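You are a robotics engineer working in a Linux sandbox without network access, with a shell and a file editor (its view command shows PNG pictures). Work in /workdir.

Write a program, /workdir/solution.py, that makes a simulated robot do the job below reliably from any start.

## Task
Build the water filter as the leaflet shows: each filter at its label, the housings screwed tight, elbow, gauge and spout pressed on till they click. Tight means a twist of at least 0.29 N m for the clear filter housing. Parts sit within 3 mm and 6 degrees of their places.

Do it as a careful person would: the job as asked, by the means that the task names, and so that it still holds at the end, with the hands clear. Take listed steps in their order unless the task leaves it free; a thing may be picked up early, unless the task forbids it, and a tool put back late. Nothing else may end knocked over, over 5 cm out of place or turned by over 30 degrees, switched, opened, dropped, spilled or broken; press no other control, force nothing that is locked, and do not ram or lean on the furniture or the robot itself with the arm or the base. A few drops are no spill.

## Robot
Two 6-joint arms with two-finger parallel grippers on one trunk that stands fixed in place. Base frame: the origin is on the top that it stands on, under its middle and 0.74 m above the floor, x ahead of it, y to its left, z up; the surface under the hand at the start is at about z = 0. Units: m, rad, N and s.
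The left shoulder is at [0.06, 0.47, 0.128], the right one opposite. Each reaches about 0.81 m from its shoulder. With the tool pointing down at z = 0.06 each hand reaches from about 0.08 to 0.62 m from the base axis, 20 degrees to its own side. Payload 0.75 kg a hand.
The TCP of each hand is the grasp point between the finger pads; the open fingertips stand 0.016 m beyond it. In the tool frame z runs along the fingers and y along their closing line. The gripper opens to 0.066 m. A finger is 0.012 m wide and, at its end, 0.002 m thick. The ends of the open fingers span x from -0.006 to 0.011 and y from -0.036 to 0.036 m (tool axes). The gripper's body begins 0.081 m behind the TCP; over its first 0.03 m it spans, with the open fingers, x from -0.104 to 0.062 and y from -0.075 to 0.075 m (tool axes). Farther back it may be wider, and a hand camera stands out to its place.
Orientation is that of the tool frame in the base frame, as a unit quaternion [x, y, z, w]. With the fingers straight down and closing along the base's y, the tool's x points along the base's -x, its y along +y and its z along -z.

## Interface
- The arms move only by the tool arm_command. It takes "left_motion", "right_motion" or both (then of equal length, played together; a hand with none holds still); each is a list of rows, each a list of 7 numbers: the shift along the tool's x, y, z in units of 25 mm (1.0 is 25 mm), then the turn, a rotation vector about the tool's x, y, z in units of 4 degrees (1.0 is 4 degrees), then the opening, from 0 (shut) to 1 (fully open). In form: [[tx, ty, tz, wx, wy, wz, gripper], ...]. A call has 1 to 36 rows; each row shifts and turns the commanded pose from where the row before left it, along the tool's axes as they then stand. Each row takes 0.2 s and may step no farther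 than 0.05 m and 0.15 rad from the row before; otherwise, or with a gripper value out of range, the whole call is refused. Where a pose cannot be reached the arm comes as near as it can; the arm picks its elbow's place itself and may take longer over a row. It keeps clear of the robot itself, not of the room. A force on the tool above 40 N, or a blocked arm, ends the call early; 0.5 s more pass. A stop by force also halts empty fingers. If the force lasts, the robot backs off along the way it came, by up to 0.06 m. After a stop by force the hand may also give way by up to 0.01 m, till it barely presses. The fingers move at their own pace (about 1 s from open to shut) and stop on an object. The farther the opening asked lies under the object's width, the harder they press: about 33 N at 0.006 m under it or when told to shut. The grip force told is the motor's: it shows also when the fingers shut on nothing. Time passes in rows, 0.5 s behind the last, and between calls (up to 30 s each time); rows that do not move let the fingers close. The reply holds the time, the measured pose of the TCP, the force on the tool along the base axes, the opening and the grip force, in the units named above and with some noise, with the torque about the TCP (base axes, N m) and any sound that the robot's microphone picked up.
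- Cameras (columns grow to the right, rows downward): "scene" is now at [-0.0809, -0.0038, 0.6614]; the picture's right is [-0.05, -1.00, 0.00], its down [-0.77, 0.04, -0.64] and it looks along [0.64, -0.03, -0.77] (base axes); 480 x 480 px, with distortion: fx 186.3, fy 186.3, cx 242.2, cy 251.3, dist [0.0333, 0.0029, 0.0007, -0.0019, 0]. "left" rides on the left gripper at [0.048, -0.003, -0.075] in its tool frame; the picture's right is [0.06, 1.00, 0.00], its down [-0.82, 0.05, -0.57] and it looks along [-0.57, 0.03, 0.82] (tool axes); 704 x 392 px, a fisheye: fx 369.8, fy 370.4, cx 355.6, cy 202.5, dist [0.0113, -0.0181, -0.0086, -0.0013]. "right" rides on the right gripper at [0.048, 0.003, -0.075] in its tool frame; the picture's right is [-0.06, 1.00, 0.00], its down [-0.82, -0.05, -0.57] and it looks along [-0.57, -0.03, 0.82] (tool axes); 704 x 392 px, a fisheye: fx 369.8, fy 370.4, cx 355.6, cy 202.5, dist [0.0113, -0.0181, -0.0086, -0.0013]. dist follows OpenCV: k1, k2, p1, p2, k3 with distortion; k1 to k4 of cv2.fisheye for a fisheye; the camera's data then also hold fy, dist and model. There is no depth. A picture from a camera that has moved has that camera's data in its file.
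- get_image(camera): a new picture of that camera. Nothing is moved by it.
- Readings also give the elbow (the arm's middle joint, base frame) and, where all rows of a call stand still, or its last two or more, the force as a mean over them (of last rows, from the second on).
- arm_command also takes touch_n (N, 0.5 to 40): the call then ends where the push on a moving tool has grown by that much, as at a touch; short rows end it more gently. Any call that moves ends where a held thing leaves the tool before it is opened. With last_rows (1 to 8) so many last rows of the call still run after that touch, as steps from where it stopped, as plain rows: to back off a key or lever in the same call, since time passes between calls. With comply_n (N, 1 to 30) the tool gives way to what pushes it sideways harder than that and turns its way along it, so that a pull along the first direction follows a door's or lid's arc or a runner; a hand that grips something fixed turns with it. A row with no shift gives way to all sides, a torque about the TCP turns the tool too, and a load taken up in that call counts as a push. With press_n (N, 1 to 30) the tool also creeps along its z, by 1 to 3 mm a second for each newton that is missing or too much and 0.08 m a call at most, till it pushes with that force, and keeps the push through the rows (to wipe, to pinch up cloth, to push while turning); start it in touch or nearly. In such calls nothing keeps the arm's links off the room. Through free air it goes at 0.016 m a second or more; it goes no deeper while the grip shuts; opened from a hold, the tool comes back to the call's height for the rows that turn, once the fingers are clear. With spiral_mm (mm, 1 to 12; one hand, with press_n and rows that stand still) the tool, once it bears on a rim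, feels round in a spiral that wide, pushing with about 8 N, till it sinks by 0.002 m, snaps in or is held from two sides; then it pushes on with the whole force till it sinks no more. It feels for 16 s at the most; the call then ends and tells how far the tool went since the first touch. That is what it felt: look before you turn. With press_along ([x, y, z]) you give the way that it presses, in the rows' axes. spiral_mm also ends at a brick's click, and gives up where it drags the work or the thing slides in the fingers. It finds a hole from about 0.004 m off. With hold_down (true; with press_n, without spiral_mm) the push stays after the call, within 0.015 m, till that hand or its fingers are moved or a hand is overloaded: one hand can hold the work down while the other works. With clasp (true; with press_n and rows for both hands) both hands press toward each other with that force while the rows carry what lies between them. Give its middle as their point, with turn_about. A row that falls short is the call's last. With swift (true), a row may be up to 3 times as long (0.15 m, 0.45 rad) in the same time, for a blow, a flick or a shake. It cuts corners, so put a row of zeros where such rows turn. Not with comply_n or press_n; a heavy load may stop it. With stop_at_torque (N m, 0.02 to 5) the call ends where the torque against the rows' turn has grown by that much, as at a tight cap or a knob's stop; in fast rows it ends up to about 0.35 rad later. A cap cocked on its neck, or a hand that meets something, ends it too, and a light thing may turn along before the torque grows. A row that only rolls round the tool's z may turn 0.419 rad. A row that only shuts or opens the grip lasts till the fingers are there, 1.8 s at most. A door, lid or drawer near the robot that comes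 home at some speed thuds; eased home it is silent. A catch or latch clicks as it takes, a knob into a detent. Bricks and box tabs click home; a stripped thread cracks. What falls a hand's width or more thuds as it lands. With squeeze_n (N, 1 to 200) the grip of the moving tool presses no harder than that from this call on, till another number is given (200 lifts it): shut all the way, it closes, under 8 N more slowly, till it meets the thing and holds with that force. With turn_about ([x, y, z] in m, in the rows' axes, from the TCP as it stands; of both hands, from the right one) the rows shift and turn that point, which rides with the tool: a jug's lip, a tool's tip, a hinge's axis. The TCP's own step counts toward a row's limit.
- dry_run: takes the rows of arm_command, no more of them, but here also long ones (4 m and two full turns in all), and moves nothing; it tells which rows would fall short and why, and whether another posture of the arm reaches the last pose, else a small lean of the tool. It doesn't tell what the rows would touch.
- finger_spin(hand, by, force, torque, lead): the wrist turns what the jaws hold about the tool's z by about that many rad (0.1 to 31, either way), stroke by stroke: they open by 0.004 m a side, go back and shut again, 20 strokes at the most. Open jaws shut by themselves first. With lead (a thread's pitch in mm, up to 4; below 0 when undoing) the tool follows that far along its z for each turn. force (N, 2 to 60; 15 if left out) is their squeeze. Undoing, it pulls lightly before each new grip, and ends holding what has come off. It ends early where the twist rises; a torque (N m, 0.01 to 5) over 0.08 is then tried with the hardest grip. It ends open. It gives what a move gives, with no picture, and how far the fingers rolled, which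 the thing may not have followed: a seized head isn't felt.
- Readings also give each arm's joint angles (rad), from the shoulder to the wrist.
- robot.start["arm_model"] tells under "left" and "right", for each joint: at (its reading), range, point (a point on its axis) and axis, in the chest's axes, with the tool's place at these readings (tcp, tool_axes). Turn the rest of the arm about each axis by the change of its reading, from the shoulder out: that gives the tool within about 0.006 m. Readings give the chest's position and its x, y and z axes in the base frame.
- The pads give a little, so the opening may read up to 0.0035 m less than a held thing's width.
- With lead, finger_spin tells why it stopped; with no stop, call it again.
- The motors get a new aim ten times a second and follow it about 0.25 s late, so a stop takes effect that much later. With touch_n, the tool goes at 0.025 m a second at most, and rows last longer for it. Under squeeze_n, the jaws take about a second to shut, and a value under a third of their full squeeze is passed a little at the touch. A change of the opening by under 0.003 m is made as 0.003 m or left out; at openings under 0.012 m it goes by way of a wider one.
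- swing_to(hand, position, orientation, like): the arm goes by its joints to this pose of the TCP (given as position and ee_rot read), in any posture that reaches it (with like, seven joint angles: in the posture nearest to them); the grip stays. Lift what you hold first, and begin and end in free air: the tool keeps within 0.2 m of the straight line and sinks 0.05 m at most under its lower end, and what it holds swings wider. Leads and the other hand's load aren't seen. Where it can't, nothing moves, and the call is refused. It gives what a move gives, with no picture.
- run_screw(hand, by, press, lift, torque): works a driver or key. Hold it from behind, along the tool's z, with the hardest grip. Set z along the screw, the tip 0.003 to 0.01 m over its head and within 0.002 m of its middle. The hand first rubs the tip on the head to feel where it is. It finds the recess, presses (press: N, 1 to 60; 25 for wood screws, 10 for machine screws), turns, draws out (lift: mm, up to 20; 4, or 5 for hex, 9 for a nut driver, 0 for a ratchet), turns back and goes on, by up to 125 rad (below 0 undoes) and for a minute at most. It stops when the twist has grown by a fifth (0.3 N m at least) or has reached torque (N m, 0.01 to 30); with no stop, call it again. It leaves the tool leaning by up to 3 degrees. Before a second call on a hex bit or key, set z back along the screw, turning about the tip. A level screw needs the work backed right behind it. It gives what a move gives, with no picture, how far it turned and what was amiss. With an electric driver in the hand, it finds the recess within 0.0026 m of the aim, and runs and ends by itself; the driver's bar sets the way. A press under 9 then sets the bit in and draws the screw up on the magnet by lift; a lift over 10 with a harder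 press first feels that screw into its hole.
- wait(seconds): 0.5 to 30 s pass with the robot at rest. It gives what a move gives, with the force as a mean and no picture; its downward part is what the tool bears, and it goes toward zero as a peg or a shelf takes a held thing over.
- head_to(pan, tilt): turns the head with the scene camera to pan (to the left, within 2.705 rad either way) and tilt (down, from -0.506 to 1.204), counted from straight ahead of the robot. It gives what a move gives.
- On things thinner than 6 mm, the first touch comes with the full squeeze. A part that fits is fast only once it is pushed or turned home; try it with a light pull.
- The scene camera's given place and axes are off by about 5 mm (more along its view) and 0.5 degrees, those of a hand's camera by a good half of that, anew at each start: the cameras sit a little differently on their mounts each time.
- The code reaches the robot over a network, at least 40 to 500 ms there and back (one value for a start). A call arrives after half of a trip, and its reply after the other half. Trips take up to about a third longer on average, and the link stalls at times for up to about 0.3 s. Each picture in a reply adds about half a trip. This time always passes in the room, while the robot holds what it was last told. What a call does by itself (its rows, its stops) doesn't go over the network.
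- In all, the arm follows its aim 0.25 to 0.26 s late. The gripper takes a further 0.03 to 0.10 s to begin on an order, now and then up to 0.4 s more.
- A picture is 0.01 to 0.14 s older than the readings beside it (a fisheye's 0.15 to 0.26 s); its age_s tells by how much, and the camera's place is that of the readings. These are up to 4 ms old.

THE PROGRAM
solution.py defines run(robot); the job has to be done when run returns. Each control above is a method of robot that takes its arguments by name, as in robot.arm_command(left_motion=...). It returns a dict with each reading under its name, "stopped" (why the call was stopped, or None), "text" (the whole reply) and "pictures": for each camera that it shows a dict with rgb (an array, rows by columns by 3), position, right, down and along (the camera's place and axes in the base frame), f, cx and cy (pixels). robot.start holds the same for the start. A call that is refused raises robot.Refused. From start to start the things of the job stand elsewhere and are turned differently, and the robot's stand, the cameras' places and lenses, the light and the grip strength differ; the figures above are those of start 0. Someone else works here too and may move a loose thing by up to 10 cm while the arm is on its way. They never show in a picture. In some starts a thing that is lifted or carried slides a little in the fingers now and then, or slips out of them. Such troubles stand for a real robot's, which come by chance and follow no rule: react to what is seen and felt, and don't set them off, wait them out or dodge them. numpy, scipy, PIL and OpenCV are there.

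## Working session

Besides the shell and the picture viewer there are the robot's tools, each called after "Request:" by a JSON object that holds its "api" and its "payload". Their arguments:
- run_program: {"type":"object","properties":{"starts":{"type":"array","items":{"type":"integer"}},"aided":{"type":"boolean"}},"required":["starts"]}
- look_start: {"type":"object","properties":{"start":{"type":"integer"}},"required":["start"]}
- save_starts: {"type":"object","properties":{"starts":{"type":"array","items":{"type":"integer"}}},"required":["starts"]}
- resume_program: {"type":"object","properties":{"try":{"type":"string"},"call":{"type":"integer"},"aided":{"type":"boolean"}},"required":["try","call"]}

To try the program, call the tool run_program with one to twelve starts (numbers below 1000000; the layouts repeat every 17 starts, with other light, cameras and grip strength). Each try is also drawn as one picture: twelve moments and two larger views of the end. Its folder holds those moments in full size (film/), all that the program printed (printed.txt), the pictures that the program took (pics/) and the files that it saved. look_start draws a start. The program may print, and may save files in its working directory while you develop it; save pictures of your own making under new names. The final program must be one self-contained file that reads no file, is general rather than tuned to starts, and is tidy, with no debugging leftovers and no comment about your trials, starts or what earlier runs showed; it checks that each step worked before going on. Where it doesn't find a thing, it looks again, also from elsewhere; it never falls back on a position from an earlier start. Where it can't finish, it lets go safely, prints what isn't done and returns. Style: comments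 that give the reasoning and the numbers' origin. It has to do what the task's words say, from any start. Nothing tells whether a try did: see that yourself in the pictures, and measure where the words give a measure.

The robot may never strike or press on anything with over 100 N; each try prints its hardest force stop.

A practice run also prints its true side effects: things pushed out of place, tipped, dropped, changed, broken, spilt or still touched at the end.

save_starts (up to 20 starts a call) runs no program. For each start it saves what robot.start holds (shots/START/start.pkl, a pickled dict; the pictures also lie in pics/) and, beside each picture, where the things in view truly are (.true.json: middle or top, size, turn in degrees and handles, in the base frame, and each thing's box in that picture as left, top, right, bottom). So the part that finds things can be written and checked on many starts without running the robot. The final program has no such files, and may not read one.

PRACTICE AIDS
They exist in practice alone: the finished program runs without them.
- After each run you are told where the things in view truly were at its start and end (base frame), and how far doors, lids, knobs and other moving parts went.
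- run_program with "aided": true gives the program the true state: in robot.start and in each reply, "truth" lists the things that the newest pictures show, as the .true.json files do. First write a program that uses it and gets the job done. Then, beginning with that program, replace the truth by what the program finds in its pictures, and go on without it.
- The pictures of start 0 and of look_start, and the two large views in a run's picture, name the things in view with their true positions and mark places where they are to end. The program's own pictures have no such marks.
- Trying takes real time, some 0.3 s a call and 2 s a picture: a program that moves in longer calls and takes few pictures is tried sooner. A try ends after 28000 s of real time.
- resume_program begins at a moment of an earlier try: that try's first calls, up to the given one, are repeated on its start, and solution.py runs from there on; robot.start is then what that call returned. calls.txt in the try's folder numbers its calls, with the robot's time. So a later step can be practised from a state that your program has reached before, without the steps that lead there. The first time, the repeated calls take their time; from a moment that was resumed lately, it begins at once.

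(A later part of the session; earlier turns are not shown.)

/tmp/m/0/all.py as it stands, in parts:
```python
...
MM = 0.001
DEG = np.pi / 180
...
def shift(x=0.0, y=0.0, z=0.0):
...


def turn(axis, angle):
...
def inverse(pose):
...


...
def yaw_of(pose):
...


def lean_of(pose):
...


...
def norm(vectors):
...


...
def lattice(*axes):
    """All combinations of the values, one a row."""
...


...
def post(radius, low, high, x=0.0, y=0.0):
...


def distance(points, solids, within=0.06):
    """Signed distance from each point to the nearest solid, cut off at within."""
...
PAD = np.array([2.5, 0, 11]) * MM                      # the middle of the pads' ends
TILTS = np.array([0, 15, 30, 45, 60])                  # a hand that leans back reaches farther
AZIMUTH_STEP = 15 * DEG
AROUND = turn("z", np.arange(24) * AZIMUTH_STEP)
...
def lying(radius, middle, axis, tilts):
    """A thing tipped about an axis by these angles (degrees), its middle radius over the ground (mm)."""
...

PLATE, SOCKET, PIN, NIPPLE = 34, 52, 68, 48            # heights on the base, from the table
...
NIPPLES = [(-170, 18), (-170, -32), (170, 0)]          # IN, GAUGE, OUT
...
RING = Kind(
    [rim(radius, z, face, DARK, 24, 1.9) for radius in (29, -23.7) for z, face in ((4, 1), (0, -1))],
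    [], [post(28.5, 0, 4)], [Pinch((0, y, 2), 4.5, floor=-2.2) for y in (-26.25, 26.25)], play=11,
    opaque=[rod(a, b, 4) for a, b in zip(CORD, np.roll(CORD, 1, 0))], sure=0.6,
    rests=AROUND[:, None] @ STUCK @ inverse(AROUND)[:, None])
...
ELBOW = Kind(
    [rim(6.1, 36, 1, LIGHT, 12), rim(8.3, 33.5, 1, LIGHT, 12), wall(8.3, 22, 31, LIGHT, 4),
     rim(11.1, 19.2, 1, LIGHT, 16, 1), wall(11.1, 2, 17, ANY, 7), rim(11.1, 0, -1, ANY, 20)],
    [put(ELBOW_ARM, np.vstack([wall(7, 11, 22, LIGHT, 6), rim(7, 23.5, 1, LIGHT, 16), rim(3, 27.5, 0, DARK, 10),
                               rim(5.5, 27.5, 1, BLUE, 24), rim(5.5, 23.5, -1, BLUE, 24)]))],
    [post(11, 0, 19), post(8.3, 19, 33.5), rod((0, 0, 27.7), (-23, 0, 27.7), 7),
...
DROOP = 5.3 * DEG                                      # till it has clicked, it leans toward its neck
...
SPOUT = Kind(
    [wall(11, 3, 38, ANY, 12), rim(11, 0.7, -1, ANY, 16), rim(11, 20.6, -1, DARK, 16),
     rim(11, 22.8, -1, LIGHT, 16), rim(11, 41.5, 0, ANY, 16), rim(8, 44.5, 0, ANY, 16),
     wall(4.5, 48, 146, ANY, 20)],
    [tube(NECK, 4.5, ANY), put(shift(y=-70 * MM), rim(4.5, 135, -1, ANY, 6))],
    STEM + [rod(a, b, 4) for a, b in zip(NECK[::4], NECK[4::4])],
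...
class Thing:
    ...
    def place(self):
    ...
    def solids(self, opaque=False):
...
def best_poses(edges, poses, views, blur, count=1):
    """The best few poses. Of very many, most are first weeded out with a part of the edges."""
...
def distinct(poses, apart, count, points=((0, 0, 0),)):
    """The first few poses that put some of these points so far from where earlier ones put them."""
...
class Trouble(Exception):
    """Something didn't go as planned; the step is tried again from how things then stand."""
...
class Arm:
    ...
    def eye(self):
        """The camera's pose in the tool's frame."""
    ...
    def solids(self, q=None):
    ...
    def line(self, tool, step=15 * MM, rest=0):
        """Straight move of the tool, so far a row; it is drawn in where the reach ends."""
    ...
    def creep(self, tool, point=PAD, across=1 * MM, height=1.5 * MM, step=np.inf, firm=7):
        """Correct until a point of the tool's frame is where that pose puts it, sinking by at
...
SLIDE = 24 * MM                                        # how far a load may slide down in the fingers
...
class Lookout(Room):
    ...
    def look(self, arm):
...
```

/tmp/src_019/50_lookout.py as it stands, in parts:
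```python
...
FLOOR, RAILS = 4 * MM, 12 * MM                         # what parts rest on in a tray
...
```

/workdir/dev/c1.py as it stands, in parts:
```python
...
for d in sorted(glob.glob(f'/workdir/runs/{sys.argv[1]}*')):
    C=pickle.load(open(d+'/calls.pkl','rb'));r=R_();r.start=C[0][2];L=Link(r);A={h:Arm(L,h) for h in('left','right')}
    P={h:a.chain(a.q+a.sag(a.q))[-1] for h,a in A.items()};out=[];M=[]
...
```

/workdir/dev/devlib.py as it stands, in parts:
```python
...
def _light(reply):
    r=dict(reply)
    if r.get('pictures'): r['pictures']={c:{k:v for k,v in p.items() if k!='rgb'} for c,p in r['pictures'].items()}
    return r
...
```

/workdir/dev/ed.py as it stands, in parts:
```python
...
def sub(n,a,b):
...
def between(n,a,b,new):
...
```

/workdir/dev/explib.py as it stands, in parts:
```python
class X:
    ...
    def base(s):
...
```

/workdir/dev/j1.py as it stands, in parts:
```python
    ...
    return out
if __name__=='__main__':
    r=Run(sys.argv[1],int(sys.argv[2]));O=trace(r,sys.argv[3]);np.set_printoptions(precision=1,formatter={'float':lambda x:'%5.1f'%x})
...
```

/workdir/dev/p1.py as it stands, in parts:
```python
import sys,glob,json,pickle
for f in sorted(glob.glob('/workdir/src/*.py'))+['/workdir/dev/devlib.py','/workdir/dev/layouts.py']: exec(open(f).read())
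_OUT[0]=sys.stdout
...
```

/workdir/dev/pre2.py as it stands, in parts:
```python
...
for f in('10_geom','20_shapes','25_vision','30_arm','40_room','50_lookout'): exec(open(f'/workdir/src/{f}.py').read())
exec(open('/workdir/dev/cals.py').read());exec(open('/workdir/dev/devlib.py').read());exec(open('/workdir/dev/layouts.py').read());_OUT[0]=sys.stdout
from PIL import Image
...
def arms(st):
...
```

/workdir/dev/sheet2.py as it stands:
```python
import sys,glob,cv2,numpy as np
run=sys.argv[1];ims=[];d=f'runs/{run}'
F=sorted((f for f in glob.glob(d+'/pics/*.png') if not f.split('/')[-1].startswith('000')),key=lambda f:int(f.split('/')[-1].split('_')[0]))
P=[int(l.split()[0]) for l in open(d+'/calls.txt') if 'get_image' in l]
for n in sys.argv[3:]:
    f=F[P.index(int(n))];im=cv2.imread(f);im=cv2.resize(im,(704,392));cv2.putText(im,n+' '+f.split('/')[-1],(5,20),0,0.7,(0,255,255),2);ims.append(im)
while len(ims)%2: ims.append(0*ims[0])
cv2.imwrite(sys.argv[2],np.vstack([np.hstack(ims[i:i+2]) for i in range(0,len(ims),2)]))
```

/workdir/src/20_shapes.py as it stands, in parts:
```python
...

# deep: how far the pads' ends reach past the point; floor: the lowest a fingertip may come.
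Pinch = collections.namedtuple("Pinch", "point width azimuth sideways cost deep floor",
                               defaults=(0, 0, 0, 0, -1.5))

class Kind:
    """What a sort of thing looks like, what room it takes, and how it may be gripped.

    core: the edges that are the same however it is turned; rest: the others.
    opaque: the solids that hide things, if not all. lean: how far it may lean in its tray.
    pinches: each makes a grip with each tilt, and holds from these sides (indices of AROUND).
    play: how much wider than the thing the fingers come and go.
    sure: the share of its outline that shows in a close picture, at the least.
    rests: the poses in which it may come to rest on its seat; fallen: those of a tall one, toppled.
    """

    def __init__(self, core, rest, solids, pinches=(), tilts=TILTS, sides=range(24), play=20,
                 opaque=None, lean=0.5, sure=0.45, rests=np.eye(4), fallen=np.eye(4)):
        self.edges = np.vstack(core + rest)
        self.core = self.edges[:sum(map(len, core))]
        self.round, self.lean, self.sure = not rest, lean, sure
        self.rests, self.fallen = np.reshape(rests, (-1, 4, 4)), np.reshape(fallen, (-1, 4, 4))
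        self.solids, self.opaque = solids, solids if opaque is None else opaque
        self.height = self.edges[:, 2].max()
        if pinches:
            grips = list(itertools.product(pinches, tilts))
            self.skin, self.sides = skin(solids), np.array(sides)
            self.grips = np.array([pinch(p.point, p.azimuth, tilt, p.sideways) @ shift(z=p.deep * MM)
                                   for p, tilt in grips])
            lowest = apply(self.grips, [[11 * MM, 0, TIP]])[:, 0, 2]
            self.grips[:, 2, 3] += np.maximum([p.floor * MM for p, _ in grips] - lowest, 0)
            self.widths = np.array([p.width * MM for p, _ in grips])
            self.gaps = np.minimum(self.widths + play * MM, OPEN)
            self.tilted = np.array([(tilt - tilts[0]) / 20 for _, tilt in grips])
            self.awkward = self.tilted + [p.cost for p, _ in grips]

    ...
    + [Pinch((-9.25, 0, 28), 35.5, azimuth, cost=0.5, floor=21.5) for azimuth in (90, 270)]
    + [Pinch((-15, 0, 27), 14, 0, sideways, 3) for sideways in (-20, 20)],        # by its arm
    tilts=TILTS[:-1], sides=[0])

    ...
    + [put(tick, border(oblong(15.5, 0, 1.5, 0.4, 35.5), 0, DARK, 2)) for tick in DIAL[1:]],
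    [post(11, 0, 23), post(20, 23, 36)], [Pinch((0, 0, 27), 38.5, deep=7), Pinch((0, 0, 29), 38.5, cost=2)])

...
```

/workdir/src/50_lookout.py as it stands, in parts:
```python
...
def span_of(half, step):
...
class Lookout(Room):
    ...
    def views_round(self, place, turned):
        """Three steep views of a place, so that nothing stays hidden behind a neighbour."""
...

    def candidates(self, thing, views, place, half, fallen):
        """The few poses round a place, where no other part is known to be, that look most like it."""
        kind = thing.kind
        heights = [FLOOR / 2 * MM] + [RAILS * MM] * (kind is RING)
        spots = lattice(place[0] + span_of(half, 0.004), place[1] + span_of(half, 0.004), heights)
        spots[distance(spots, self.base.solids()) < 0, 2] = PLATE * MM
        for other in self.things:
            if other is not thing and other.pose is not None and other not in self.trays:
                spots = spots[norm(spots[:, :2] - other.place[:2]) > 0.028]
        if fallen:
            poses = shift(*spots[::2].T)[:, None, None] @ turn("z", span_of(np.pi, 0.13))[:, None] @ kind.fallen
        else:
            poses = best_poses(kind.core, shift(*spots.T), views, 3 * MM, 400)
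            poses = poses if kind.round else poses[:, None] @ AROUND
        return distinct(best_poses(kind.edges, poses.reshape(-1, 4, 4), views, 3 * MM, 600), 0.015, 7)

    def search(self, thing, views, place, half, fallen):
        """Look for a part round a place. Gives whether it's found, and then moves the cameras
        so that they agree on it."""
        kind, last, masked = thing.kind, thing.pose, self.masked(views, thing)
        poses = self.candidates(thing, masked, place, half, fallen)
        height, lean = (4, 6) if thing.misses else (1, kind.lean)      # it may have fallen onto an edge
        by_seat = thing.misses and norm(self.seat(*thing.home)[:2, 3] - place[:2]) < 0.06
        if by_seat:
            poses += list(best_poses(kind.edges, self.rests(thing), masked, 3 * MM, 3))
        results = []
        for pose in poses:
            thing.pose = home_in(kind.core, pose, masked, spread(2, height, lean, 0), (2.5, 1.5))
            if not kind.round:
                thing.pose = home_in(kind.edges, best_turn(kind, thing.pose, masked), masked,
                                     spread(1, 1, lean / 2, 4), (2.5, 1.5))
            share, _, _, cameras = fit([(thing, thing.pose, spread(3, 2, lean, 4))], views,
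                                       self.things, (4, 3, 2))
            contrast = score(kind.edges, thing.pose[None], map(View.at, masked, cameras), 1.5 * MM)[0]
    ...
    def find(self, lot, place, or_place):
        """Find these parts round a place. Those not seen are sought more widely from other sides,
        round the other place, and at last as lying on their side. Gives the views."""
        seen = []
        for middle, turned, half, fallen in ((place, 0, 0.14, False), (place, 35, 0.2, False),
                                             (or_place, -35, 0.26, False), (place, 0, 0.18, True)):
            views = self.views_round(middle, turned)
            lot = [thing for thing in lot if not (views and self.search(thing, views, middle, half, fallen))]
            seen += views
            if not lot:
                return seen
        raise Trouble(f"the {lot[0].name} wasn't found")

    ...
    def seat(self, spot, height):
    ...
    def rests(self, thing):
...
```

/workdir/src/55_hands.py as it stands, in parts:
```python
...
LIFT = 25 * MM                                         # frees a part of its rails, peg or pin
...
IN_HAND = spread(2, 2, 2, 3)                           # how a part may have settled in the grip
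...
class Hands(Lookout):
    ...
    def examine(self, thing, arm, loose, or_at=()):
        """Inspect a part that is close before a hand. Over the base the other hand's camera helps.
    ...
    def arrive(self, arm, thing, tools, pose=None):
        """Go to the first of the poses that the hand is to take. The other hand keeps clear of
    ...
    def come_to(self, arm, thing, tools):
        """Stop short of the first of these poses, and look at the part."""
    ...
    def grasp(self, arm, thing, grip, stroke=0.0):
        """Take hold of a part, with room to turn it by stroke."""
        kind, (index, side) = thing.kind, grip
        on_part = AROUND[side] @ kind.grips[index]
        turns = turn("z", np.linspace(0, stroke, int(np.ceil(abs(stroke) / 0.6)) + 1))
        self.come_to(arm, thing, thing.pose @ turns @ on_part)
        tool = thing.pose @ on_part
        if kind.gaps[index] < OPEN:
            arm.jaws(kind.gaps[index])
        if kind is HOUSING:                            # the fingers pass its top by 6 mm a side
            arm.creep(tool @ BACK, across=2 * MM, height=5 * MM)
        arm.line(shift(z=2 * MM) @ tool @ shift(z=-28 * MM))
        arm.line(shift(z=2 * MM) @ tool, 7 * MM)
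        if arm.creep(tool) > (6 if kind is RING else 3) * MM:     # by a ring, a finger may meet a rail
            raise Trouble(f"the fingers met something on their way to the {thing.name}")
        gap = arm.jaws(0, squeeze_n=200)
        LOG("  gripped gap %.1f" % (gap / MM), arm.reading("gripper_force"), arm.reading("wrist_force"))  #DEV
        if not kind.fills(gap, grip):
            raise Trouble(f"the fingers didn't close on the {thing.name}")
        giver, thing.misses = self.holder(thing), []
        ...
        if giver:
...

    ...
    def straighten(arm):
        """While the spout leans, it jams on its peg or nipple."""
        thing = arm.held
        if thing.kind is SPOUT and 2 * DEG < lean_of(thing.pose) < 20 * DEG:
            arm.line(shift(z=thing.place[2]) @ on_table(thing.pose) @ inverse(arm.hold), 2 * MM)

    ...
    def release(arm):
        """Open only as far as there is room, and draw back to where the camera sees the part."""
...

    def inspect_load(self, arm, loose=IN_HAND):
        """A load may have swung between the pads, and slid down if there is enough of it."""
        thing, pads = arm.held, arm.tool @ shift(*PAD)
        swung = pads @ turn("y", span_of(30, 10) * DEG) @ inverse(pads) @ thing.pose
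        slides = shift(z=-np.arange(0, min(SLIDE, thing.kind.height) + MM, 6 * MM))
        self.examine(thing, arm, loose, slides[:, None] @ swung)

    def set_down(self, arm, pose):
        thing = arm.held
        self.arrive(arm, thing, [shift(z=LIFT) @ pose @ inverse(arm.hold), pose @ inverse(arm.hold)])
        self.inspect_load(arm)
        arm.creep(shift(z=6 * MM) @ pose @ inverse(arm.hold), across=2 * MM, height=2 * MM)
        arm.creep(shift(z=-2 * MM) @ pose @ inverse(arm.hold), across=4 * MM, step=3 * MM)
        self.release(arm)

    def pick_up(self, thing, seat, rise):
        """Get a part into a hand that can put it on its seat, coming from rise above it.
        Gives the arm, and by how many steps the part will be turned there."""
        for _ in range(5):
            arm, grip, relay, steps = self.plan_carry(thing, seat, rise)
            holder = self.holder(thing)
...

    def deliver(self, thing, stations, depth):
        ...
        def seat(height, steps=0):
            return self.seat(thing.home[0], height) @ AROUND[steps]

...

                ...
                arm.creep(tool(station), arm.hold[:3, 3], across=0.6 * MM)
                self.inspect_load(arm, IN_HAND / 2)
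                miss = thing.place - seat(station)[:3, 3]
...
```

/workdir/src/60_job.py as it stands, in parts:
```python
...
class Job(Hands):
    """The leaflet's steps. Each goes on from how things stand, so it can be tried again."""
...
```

```bash
cd /workdir && cp -r src dev/src_v1 && python3 - <<'E'
exec(open('dev/ed.py').read())
# --- shapes
sub('20','''# deep: how far the pads' ends reach past the point; floor: the lowest a fingertip may come.
Pinch = collections.namedtuple("Pinch", "point width azimuth sideways cost deep floor",
                               defaults=(0, 0, 0, 0, -1.5))''','''# deep: how far the pads' ends reach past the point; floor: the lowest a fingertip may come.
Pinch = collections.namedtuple("Pinch", "point width azimuth sideways cost deep floor tilts",
                               defaults=(0, 0, 0, 0, -1.5, ()))''')
sub('20','''    pinches: each makes a grip with each tilt, and holds from these sides (indices of AROUND).''',
'''    pinches: each makes a grip with each tilt (or its own), and holds from these sides (indices of AROUND).''')
sub('20','''fallen: those of a tall one, toppled.''','''fallen: those in which it lies, toppled.''')
sub('20','rests=np.eye(4), fallen=np.eye(4)):','rests=np.eye(4), fallen=()):')
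sub('20','grips = list(itertools.product(pinches, tilts))','grips = [(p, tilt) for p in pinches for tilt in p.tilts or tilts]')
sub('20','''    + [Pinch((-15, 0, 27), 14, 0, sideways, 3) for sideways in (-20, 20)],        # by its arm
    tilts=TILTS[:-1], sides=[0])''','''    + [Pinch((-15, 0, 27), 14, 0, sideways, 3) for sideways in (-20, 20)]         # by its arm
    + [Pinch((-9.5, -2.4 * k, 28), 36, 104 * k, cost=3, deep=2, tilts=(56, 66, 78)) for k in (1, -1)],
    tilts=TILTS[:-1], sides=[0],                       # the last are for it lying: its arm dips by 14 degrees
    fallen=lying(11, 18, "x", (-90, 90)) @ turn("z", [-14 * DEG, 14 * DEG]))''')
sub('20','''    [post(11, 0, 23), post(20, 23, 36)], [Pinch((0, 0, 27), 38.5, deep=7), Pinch((0, 0, 29), 38.5, cost=2)])''',
'''    [post(11, 0, 23), post(20, 23, 36)], [Pinch((0, 0, 27), 38.5, deep=7), Pinch((0, 0, 29), 38.5, cost=2)],
    fallen=lying(17, 18, "y", 69))''')
# --- lookout
between('50','''    def candidates(self''','''        results = []''','''    def candidates(self, thing, views, place, half, or_fallen):
        """The few poses round a place, where no other part is known to be, that look most like it."""
        kind = thing.kind
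        heights = [FLOOR / 2 * MM] + [RAILS * MM] * (kind is RING)
        spots = lattice(place[0] + span_of(half, 0.004), place[1] + span_of(half, 0.004), heights)
        spots[distance(spots, self.base.solids()) < 0, 2] = PLATE * MM
        for other in self.things:
            if other is not thing and other.pose is not None and other not in self.trays:
                spots = spots[norm(spots[:, :2] - other.place[:2]) > 0.028]
        upright = best_poses(kind.core, shift(*spots.T), views, 3 * MM, 400)
        lots = [upright if kind.round else upright[:, None] @ AROUND]
        if or_fallen and len(kind.fallen):             # in steps that move its ends by 7 mm
            ways = turn("z", span_of(np.pi, max(14 * MM / kind.height, 0.13)))[:, None] @ kind.fallen
            lots.append(shift(*spots[::2].T)[:, None, None] @ ways)
        return [pose for lot in lots for pose in
                distinct(best_poses(kind.edges, lot.reshape(-1, 4, 4), views, 3 * MM, 600), 0.015, 7)]

    def search(self, thing, views, place, half, or_fallen):
        """Look for a part round a place. Gives whether it's found, and then moves the cameras
        so that they agree on it."""
        kind, last, masked = thing.kind, thing.pose, self.masked(views, thing)
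        poses = self.candidates(thing, masked, place, half, or_fallen or thing.misses)
        height, lean = (4, 6) if thing.misses else (1, kind.lean)      # it may have fallen onto an edge
        by_seat = thing.misses and norm(self.seat(*thing.home)[:2, 3] - place[:2]) < 0.06
        if by_seat:
            poses += list(best_poses(kind.edges, self.rests(thing), masked, 3 * MM, 3))
''')
between('50','''        """Find these parts round a place.''','''            seen += views''','''        """Find these parts round a place. Those not seen are sought more widely from other sides,
        and then round the other place, standing or lying. Gives the views."""
        seen = []
        for middle, turned, half, last in ((place, 0, 0.14, False), (place, 35, 0.2, False),
                                           (or_place, -35, 0.26, True)):
            views = self.views_round(middle, turned)
            lot = [thing for thing in lot if not (views and self.search(thing, views, middle, half, last))]
''')
# --- hands
sub('55','''        self.come_to(arm, thing, thing.pose @ turns @ on_part)
        tool = thing.pose @ on_part
''','''        self.come_to(arm, thing, planned @ turns @ on_part)
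        surprise = yaw_of(inverse(planned) @ thing.pose)
        if abs(surprise) > 25 * DEG:                   # the hand has room only on the side that was planned
            if kind in (ELBOW, SPOUT):
                raise Trouble(f"the {thing.name} is turned otherwise than it seemed")
            thing.pose = thing.pose @ turn("z", -surprise)
        tool = thing.pose @ on_part
''')
sub('55','''        kind, (index, side) = thing.kind, grip
''','''        kind, planned, (index, side) = thing.kind, thing.pose, grip
''')
sub('55','''        """While the spout leans, it jams on its peg or nipple."""
        thing = arm.held
        if thing.kind is SPOUT and 2 * DEG < lean_of(thing.pose) < 20 * DEG:''','''        """While the spout leans, it jams on its peg or nipple. Much more than its play is a misreading."""
        thing = arm.held
        if thing.kind is SPOUT and 2 * DEG < lean_of(thing.pose) < 1.5 * DROOP:''')
between('55','''    def inspect_load(self''','''    def pick_up(self''','''    def inspect_load(self, arm, loose=IN_HAND):
        """A load may have swung between the pads, slid down if there is enough of it, or been gripped
        too deep. Gives by how many steps it seems turned, where that is too much for the hand to undo."""
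        thing, pads, hold = arm.held, arm.tool @ shift(*PAD), arm.hold
        swung = pads @ turn("y", span_of(30, 10) * DEG) @ inverse(pads) @ thing.pose
        slides = shift(z=-np.arange(-6 * MM * (thing.kind is ELBOW), min(SLIDE, thing.kind.height) + MM, 6 * MM))
        self.examine(thing, arm, loose, slides[:, None] @ swung)
        steps = round(yaw_of(inverse(hold) @ arm.hold) / AZIMUTH_STEP)
        return steps if abs(steps) > 1 else 0

    def set_down(self, arm, pose):
        """The hand's own picture tells its load's height to a centimetre only, so it feels for the ground."""
        thing = arm.held
        self.arrive(arm, thing, [shift(z=LIFT) @ pose @ inverse(arm.hold), pose @ inverse(arm.hold)])
        pose = pose @ AROUND[self.inspect_load(arm)]
        arm.line(shift(z=12 * MM) @ pose @ inverse(arm.hold), 4 * MM)
        arm.creep(shift(z=-16 * MM) @ pose @ inverse(arm.hold), across=12 * MM, step=3 * MM)
        self.release(arm)

''')
sub('55','return self.seat(thing.home[0], height) @ AROUND[steps]','return self.seat(thing.home[0], height) @ AROUND[steps % 24]')
sub('55','''        self.inspect_load(arm)
        for station''','''        steps += self.inspect_load(arm)
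        for station''')
sub('55','''                self.inspect_load(arm, IN_HAND / 2)''','''                steps += self.inspect_load(arm, IN_HAND / 2)''')
E
cat dev/ed.py; sed -n '/def candidates/,/def find_again/p' src/50_lookout.py | head -90; grep -n "def inspect_load" -A24 src/55_hands.py | tail -8
python3 - <<'E'
import glob,re,numpy as np
# in-hand / any inspections: biggest errors
for kind in('ring','filter','housing','elbow','gauge','spout'):
  E=[]
  for f in sorted(glob.glob('/workdir/runs/02[03-9]*/out.txt')+glob.glob('/workdir/runs/03*/out.txt')):
    if '024' in f: continue
    for l in open(f):
        m=re.search(r'inspect (\d)( onbase)? %s ([\d.]+) at \[(.*?)\] lean ([\d.]+)( yaw \S+)? ERR \[(.*?)\](.*)'%kind,l)
        if m and float(m[3])>={'spout':.42,'ring':.6}.get(kind,.45):
            e=np.array(m[7].split(),float);E.append(e)
            if abs(e[2])>5 or (float(m[5])>9 and kind!='ring'): print('  ',f.split('/')[3],l.strip()[:140])
  print(kind,len(E))
E
```

```text
import glob
def sub(n,a,b):
    p=n if '/' in n else glob.glob(f'/workdir/src/{n}*')[0]
    s=open(p).read();assert s.count(a)==1,(p,s.count(a),a);open(p,'w').write(s.replace(a,b))
def between(n,a,b,new):
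    p=n if '/' in n else glob.glob(f'/workdir/src/{n}*')[0]
    s=open(p).read();i=s.index(a);j=s.index(b,i) if b else len(s);open(p,'w').write(s[:i]+new+s[j:])
    def candidates(self, thing, views, place, half, or_fallen):
        """The few poses round a place, where no other part is known to be, that look most like it."""
        kind = thing.kind
        heights = [FLOOR / 2 * MM] + [RAILS * MM] * (kind is RING)
        spots = lattice(place[0] + span_of(half, 0.004), place[1] + span_of(half, 0.004), heights)
        spots[distance(spots, self.base.solids()) < 0, 2] = PLATE * MM
        for other in self.things:
            if other is not thing and other.pose is not None and other not in self.trays:
                spots = spots[norm(spots[:, :2] - other.place[:2]) > 0.028]
        upright = best_poses(kind.core, shift(*spots.T), views, 3 * MM, 400)
        lots = [upright if kind.round else upright[:, None] @ AROUND]
        if or_fallen and len(kind.fallen):             # in steps that move its ends by 7 mm
            ways = turn("z", span_of(np.pi, max(14 * MM / kind.height, 0.13)))[:, None] @ kind.fallen
            lots.append(shift(*spots[::2].T)[:, None, None] @ ways)
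        return [pose for lot in lots for pose in
                distinct(best_poses(kind.edges, lot.reshape(-1, 4, 4), views, 3 * MM, 600), 0.015, 7)]

    def search(self, thing, views, place, half, or_fallen):
        """Look for a part round a place. Gives whether it's found, and then moves the cameras
        so that they agree on it."""
        kind, last, masked = thing.kind, thing.pose, self.masked(views, thing)
        poses = self.candidates(thing, masked, place, half, or_fallen or thing.misses)
        height, lean = (4, 6) if thing.misses else (1, kind.lean)      # it may have fallen onto an edge
        by_seat = thing.misses and norm(self.seat(*thing.home)[:2, 3] - place[:2]) < 0.06
        if by_seat:
            poses += list(best_poses(kind.edges, self.rests(thing), masked, 3 * MM, 3))
        results = []
        for pose in poses:
            thing.pose = home_in(kind.core, pose, masked, spread(2, height, lean, 0), (2.5, 1.5))
            if not kind.round:
                thing.pose = home_in(kind.edges, best_turn(kind, thing.pose, masked), masked,
                                     spread(1, 1, lean / 2, 4), (2.5, 1.5))
            share, _, _, cameras = fit([(thing, thing.pose, spread(3, 2, lean, 4))], views,
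                                       self.things, (4, 3, 2))
            contrast = score(kind.edges, thing.pose[None], map(View.at, masked, cameras), 1.5 * MM)[0]
            if by_seat and self.on_seat(thing):        # light parts hardly stand out from the base
                contrast = max(contrast, share - 0.15)
            if kind is not RING and (abs(lean_of(thing.pose) - lean_of(pose)) > 7 * DEG
                                     or thing.place[2] < pose[2, 3] - 10 * MM):
                contrast /= 2                          # it would hardly rest like that
            if len(thing.misses) > 1 and norm(thing.place - thing.misses[-1]) < 0.02:
                contrast /= 2                          # the last search's find didn't bear a close look
            results.append((share * contrast, thing.pose, cameras))
        merit, thing.pose, cameras = max(results, key=lambda result: result[0])
        SEEN("search", thing, merit)  #DEV
        if merit < 0.25:                               # a part gives 0.3 or more, clutter about 0.15
            thing.pose = last
            return False
        views[:] = map(View.at, views, cameras)
        return True

    def free_arm(self, place):
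        return min(self.arms, key=lambda arm: norm(arm.shoulder - place) + bool(arm.held))

    def find(self, lot, place, or_place):
        """Find these parts round a place. Those not seen are sought more widely from other sides,
        and then round the other place, standing or lying. Gives the views."""
        seen = []
        for middle, turned, half, last in ((place, 0, 0.14, False), (place, 35, 0.2, False),
                                           (or_place, -35, 0.26, True)):
            views = self.views_round(middle, turned)
            lot = [thing for thing in lot if not (views and self.search(thing, views, middle, half, last))]
            seen += views
            if not lot:
                return seen
        raise Trouble(f"the {lot[0].name} wasn't found")

    def find_again(self, thing):
233-        self.release(arm)
234-
235-    def pick_up(self, thing, seat, rise):
236-        """Get a part into a hand that can put it on its seat, coming from rise above it.
237-        Gives the arm, and by how many steps the part will be turned there."""
238-        for _ in range(5):
239-            arm, grip, relay, steps = self.plan_carry(thing, seat, rise)
240-            holder = self.holder(thing)
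   020_start31 [138 213s]    inspect 2 onbase ring 0.68 at [ 4.8 -2.  62.4] lean 3.6 ERR [ 5.2 -4.   6.4] tilt 1
ring 674
   020_start29 [515 616s]    inspect 2 onbase filter 0.76 at [-0.5  0.9 56.3] lean 9.5 ERR [-0.4  7.5  1.3] tilt 9 carbon
   020_start29 [571 679s]    inspect 2 onbase filter 0.77 at [-0.8  0.8 55.7] lean 10.2 ERR [-0.1  8.8  0.7] tilt 10 carbon
   020_start29 [574 682s]    inspect 2 onbase filter 0.78 at [ 0.1  0.4 55.6] lean 9.7 ERR [0.7 8.3 0.6] tilt 10 carbon
   020_start30 [290 429s]    inspect 2 onbase filter 0.71 at [-1.8  1.  55.3] lean 9.7 ERR [-9.8  2.   1.3] tilt 9 carbon
   020_start30 [293 433s]    inspect 2 onbase filter 0.68 at [-2.1  1.2 55.5] lean 9.5 ERR [-10.1   2.2   1.5] tilt 9 carbon
   020_start30 [568 796s]    inspect 2 onbase filter 0.62 at [-0.2  0.1 55.8] lean 9.3 ERR [-8.2  0.1  1.8] tilt 10 carbon
   025_start52 [211 319s]    inspect 2 onbase filter 0.57 at [-72.7 -14.5 101.8] lean 22.0 ERR [ 17.4 -13.5   5.8] tilt 1 sediment
filter 479
   023_start44 [494 835s]    inspect 1 housing 0.62 at [464.8 399.6  -3. ] lean 1.4 ERR [-0.6 -0.8 -7. ]
housing 646
   020_start21 [1494 2243s]    inspect 2 onbase elbow 0.45 at [-171.5   16.6   44.1] lean 4.1 yaw 59.8 ERR [-1.5 -0.3  9.1] 18.8
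   020_start21 [1498 2251s]    inspect 2 onbase elbow 0.46 at [-170.2   17.9   42.7] lean 6.6 yaw 59.4 ERR [-0.2  1.   7.7] 18.4
   020_start21 [1606 2446s]    inspect 2 onbase elbow 0.49 at [ -4.4 -30.8  51.1] lean 9.9 yaw -178.6 ERR [165.7 -49.6  17.1] -173.6
   020_start30 [1150 1806s]    inspect 2 onbase elbow 0.47 at [-169.    18.4   51.8] lean 0.2 yaw 0.3 ERR [-0.  -1.5 -5.2] 1.3 tilt 1
   020_start31 [938 1408s]    inspect 1 elbow 0.58 at [ 265.9 -391.1    9.2] lean 1.3 yaw -87.7 ERR [ 0.4 -0.7  5.2] -1.2
   020_start33 [574 908s]    inspect 2 onbase elbow 0.67 at [-177.2   19.4   77.7] lean 13.4 yaw 45.5 ERR [-3.7  1.9 -0.3] -0.5 tilt 14
   031_start64 [621 845s]    inspect 1 elbow 0.57 at [142.7  83.1  17.9] lean 9.2 yaw -119.0 ERR [  1.3   0.7 -13.1] 17.7
elbow 237
   023_start38 [634 874s]    inspect 1 gauge 0.88 at [ 350.1 -362.    10.7] lean 1.2 yaw -89.9 ERR [-1.4 -1.7  6.7] -0.3
   031_start74 [736 1241s]    inspect 3 onbase gauge 0.49 at [-183.9  -23.8   27.9] lean 33.5 yaw 170.6 ERR [-424.4 -301.1   23.9] 127.6
   031_start74 [753 1266s]    inspect 2 onbase gauge 0.48 at [-180.3  -28.6   26.6] lean 30.8 yaw 172.0 ERR [-420.9 -305.9   22.6] 129.0
gauge 178
   020_start19 [698 962s]    inspect 2 onbase spout 0.55 at [173.2  -5.4  54.3] lean 1.2 yaw -48.6 ERR [ -5.4  -5.3 -20.4] -2.6 tilt 2
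   020_start19 [707 968s]    inspect 2 onbase spout 0.54 at [170.7   0.5  52.4] lean 0.5 yaw -44.7 ERR [ -0.9  -4.1 -19.7] -2.7 tilt 1
   020_start19 [712 974s]    inspect 1 onbase spout 0.49 at [171.   -0.8  39.3] lean 1.4 yaw -45.5 ERR [ -1.3  -4.1 -16.7] -2.5 tilt 1
   020_start19 [721 989s]    inspect 1 onbase spout 0.71 at [171.8  -2.   31.2] lean 5.6 yaw -44.0 ERR [ 1.1 -3.8 -5.2] -0.0 tilt 6
   020_start21 [1690 2630s]    inspect 2 onbase spout 0.49 at [171.5  -4.2  83.1] lean 12.3 yaw 0.7 ERR [-49.4 -13.   -9.5] 68.7 tilt 33
   020_start24 [813 1323s]    inspect 2 onbase spout 0.73 at [175.8   2.6  29.2] lean 5.0 yaw -21.3 ERR [ 4.8  2.2 -6.5] 1.7 tilt 5
   020_start24 [821 1335s]    inspect 1 onbase spout 0.58 at [170.1  -1.3  27.1] lean 4.2 yaw 2.2 ERR [ 1.6 -1.3 -9.2] -11.8 tilt 3
   020_start24 [823 1338s]    inspect 1 onbase spout 0.57 at [169.5  -0.1  26.4] lean 3.7 yaw 0.9 ERR [ 0.6 -0.6 -8.9] -11.1 tilt 3
   020_start33 [754 1165s]    inspect 1 onbase spout 0.45 at [170.2   1.2  31.2] lean 4.1 yaw -2.2 ERR [ 4.2 -2.5 -5.2] -0.2 tilt 6
   020_start33 [768 1186s]    inspect 1 onbase spout 0.70 at [168.9   4.9  30.6] lean 6.7 yaw 0.9 ERR [-0.8  2.6 -5.1] 1.9 tilt 5
   020_start33 [781 1206s]    inspect 1 onbase spout 0.59 at [164.9   4.3  31.1] lean 6.3 yaw -0.1 ERR [-1.7  1.4 -5.3] 6.9 tilt 6
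spout 214
```

```bash
cd /workdir && cat > dev/w1.py <<'E'
# offline searches on recorded view triples
import sys,glob,pickle,re,json,time,os
from PIL import Image
os.makedirs('/tmp/w',exist_ok=True);os.chdir('/tmp/w')
exec(''.join(open(f).read() for f in sorted(glob.glob('/workdir/src/*.py'))+['/workdir/dev/devlib.py']))
LOG=print
def load(run):
    d=f'/workdir/runs/{run}';C=pickle.load(open(d+'/calls.pkl','rb'))
    F=sorted((f for f in glob.glob(d+'/pics/*.png') if not f.split('/')[-1].startswith('000')),key=lambda f:int(f.split('/')[-1].split('_')[0]));P=[i for i,c in enumerate(C) if c[0]=='get_image']
    class R:
        start=C[0][2]
        class Refused(Exception): pass
    j=Job(R);txt=open(d+'/out.txt').read();m=re.search(r'\[array\((\[.*?\])\), array\((\[.*?\])\)\]',txt,re.S)
    for a,e in zip(j.arms,m.groups()): a.errors=np.array(eval(e))/1000
    def view(n):
        for c in C[:n]:
            if not isinstance(c[2],str): j.link.state.update(c[2])
        r=copy.deepcopy(C[n][2]);cam=C[n][1]['camera'];r['pictures'][cam]['rgb']=np.array(Image.open(F[P.index(n)]))[...,:3];R.get_image=lambda **k:r;_LAST.update(r)
        return j.look(j.arms[cam=='right'])
    def world(n):
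        seen={}
        for c in C[:n+1]:
            if not isinstance(c[2],str):
                g={}
                for t in c[2].get('truth',[]): g.setdefault(t['name'],[]).append(t)
                for k,v in g.items():
                    if len(v)>=len(seen.get(k,[])): seen[k]=v
        T=[t for t in map(truth_thing,sum(seen.values(),[])) if t]
        for t in j.things:
            u=next((u for u in T if u.kind is t.kind),None)
            if u: T.remove(u);t.pose=u.pose
        for f,s in zip(j.fittings,NIPPLES): f.home=s,PLATE
        j.unseen=[]
    return j,view,world,P,txt
if __name__=='__main__':
  for run in sys.argv[1:]:
    j,view,world,P,txt=load(run)
    for m in re.finditer(r'\[(\d+) \d+s\] search (elbow|gauge|spout) .*',txt):
        n=int(m[1])
        if n<60: continue
        k=P.index(n);V=[view(i) for i in P[k-2:k+1] if n-i<5];world(n);t=j.fittings[['elbow','gauge','spout'].index(m[2])];c=V[0].pose;place=c[:3,3]-c[:3,2]*c[2,3]/c[2,2]
        place=np.mean([v.pose[:3,3]-v.pose[:3,2]*v.pose[2,3]/v.pose[2,2] for v in V],0)
        t.misses=[place];print(run,'OLD',m[0][:110],'| off',(t.place-place)/MM);t0=time.time();j.search(t,V,place,0.18,True);print('     %.0fs'%(time.time()-t0))
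E
export OMP_NUM_THREADS=1 OPENBLAS_NUM_THREADS=1; (python3 dev/w1.py 024_start35 > /tmp/o1.txt 2>&1 &  python3 dev/w1.py 024_start37 > /tmp/o2.txt 2>&1; wait); cat /tmp/o1.txt /tmp/o2.txt | cut -c1-170
```

```text
024_start35 OLD [331 583s] search elbow 0.27 at [172.8 -71.8 -11.8] lean 4.7 yaw 174.9 ERR [ 1.9  2.  -2.8] 8.7 tilt 90 | off [-55.8 -41.   -9. ]
search elbow 0.29 at [ 189.1 -130.    21. ] lean 95.2 yaw 129.5 ERR [ 16.9 -53.8  30. ] -37.5 tilt 90
     4s
024_start35 OLD [368 658s] search gauge 0.15 at [262.7 173.5  31.9] lean 20.5 yaw -130.7 ERR [155.7 380.3  33.9] 28.0 tilt 69 | off [ -73.4 -106.1   -2. ]
search gauge 0.32 at [ 126.6 -210.2    6.4] lean 69.0 yaw -159.0 ERR [16.6 -0.2  8.4] -1.0 tilt 69
     2s
024_start35 OLD [374 669s] search gauge 0.19 at [260.4 170.3  29.2] lean 5.0 yaw -158.9 ERR [153.4 377.1  31.2] -0.2 tilt 69 | off [ -60.5 -110.9   -2. ]
search gauge 0.14 at [ 307.7 -100.3   11.7] lean 68.1 yaw 124.3 ERR [197.7 109.7  13.7] -77.7 tilt 69
     2s
024_start35 OLD [380 680s] search gauge 0.10 at [ 408.7 -252.1   10.1] lean 15.0 yaw 79.2 ERR [301.7 -45.2  12.1] -122.1 tilt  | off [-93.6 -94.3  -2. ]
search gauge 0.17 at [ 382.6 -245.8    9.1] lean 5.9 yaw 168.4 ERR [272.6 -35.8  11.1] -33.6 tilt 69
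     2s
024_start35 OLD [386 691s] search gauge 0.17 at [263.8 172.6  30.7] lean 21.0 yaw -134.7 ERR [156.8 379.5  32.7] 24.0 tilt 69 | off [ -73.5 -109.1   -2. ]
search gauge 0.11 at [ 304.1 -101.2    9.8] lean 64.7 yaw 131.9 ERR [194.1 108.8  11.8] -70.1 tilt 69
     2s
024_start35 OLD [409 757s] search spout 0.10 at [ 251.4 -263.9   -3.4] lean 7.9 yaw -0.6 ERR [159.4 115.  -47.2] 145.1 tilt 92 | off [  55.1 -112.4   43.8]
search spout 0.25 at [ 121.  -238.4    5.9] lean 85.4 yaw -52.7 ERR [ 23.9 143.9 -37.9] 92.3 tilt 92
     6s
024_start35 OLD [417 780s] search spout 0.09 at [306.6 -89.5  12. ] lean 12.5 yaw 18.4 ERR [214.6 289.5 -31.8] 164.1 tilt 92 | off [ 55.4 -96.6  43.8]
search spout 0.32 at [ 119.  -238.5    2.9] lean 90.0 yaw 111.8 ERR [ 21.9 143.8 -40.9] -103.2 tilt 92
     4s
024_start35 OLD [425 803s] search spout 0.21 at [ 405.7 -241.7   -3.2] lean 26.2 yaw -94.0 ERR [313.7 137.3 -47. ] 51.7 tilt 9 | off [ -1.5 -53.9  43.8]
search spout 0.22 at [ 123.2 -242.2   17.9] lean 97.7 yaw 129.9 ERR [ 26.1 140.1 -25.9] -85.1 tilt 92
     3s
024_start35 OLD [433 826s] search spout 0.29 at [ 121.1 -239.     8.7] lean 92.4 yaw 131.3 ERR [ 29.1 139.9 -35.1] -83.0 tilt  | off [  56.  -112.9   43.8]
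search spout 0.18 at [ 126.4 -249.7   21.1] lean 95.5 yaw 173.5 ERR [ 29.3 132.5 -22.7] -41.5 tilt 92
     3s
024_start37 OLD [299 524s] search gauge 0.11 at [292.3 133.5  32.3] lean 17.3 yaw -135.6 ERR [220.8 331.7  32.3] -20.5 tilt 18 | off [  0.8 -44.8  -0. ]
search gauge 0.08 at [ 193.5 -301.    16.2] lean 55.8 yaw -13.7 ERR [ 121.5 -104.    16.2] 101.3 tilt 180
     2s
024_start37 OLD [305 532s] search gauge 0.17 at [ 316.  -148.1   32.4] lean 5.0 yaw -73.9 ERR [244.5  50.1  32.4] 41.2 tilt 18 | off [-11.5 -73.6   0. ]
search gauge 0.13 at [ 106.2 -251.1   -6.2] lean 3.8 yaw 165.2 ERR [ 34.2 -54.1  -6.2] -79.8 tilt 180
     2s
024_start37 OLD [311 540s] search gauge 0.09 at [ 140.6 -131.     2.3] lean 2.8 yaw -40.5 ERR [69.1 67.2  2.3] 74.6 tilt 180 | off [ -7.2 -55.5   0. ]
search gauge 0.09 at [ 201.3 -272.4   22.3] lean 65.8 yaw -105.2 ERR [129.3 -75.4  22.3] 9.8 tilt 180
     2s
024_start37 OLD [317 551s] search gauge 0.16 at [ 294.6 -347.4   17.9] lean 90.3 yaw 99.0 ERR [ 223.1 -149.3   17.9] -145.9 ti | off [  0.6 -45.    0. ]
search gauge 0.09 at [ 190.9 -303.     5.8] lean 56.4 yaw -10.2 ERR [ 118.9 -106.     5.8] 104.8 tilt 180
     2s
024_start37 OLD [339 610s] search spout 0.14 at [285.7  80.5  39.8] lean 7.3 yaw 176.3 ERR [ 45.4 -89.   -4. ] -125.5 tilt 92 | off [137.1 197.   43.8]
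search spout 0.17 at [-38.7 -12.7   2.5] lean 5.1 yaw -69.5 ERR [-278.7 -183.6  -41.3] -11.5 tilt 92
     8s
024_start37 OLD [346 632s] search spout 0.17 at [319.1 196.4   1.6] lean 4.6 yaw 137.0 ERR [ 78.9  27.  -42.2] -164.9 tilt 92 | off [-244.3  480.3   43.8]
search spout 0.16 at [ 385.2 -306.3   60.1] lean 96.7 yaw 116.1 ERR [ 145.3 -477.3   16.3] 174.1 tilt 92
     4s
024_start37 OLD [352 650s] search spout 0.10 at [327.3 103.5  36.5] lean 4.9 yaw -0.2 ERR [ 87.  -65.9  -7.3] 57.9 tilt 92 | off [-120.   374.    43.8]
search spout 0.23 at [ 272.2 -458.6   11.4] lean 94.2 yaw -172.6 ERR [  32.2 -629.5  -32.4] -114.6 tilt 92
     5s
024_start37 OLD [358 660s] search spout 0.32 at [354.6 194.6  43.4] lean 90.6 yaw -1.0 ERR [114.3  25.1  -0.4] 57.2 tilt 92 | off [138.3 198.2  43.8]
search spout 0.18 at [-41.7 -16.4   0.1] lean 4.0 yaw -69.3 ERR [-281.7 -187.4  -43.8] -11.3 tilt 92
     5s
024_start37 OLD [366 682s] search spout 0.38 at [ 311.2 -209.7   33.4] lean 10.6 yaw -40.6 ERR [  71.  -379.2  -10.4] 17.5 til | off [-159.3   17.8   43.8]
search spout 0.24 at [438.2 396.4  23.8] lean 90.7 yaw -0.9 ERR [198.2 225.4 -20. ] 57.1 tilt 92
     4s
```

```bash
cd /workdir && python3 dev/sheet2.py 024_start35 /tmp/a.png 327 329 331 364 366 368 && python3 - <<'E'
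import pickle
C=pickle.load(open('/workdir/runs/024_start35/calls.pkl','rb'))
for n in (331,368,409):
    print([(t['name'],t['centre'],t['yaw'],t['tilt']) for t in C[n][2]['truth'] if t['tilt']>5])
E
```

```text
[('white sediment filter', [0.234, -0.131, 0.019], 98.0, 90), ('inlet elbow', [0.18, -0.078, 0.009], 167.0, 90)]
[('white sediment filter', [0.244, -0.132, 0.019], 99.0, 90), ('inlet elbow', [0.182, -0.08, 0.009], 169.0, 90), ('pressure gauge', [0.11, -0.21, 0.016], -158.0, 69)]
[('white sediment filter', [0.244, -0.132, 0.019], 99.0, 90), ('inlet elbow', [0.182, -0.08, 0.009], 169.0, 90), ('pressure gauge', [0.11, -0.21, 0.016], -158.0, 69), ('swan neck spout', [0.043, -0.305, 0.008], -145.0, 92)]
```

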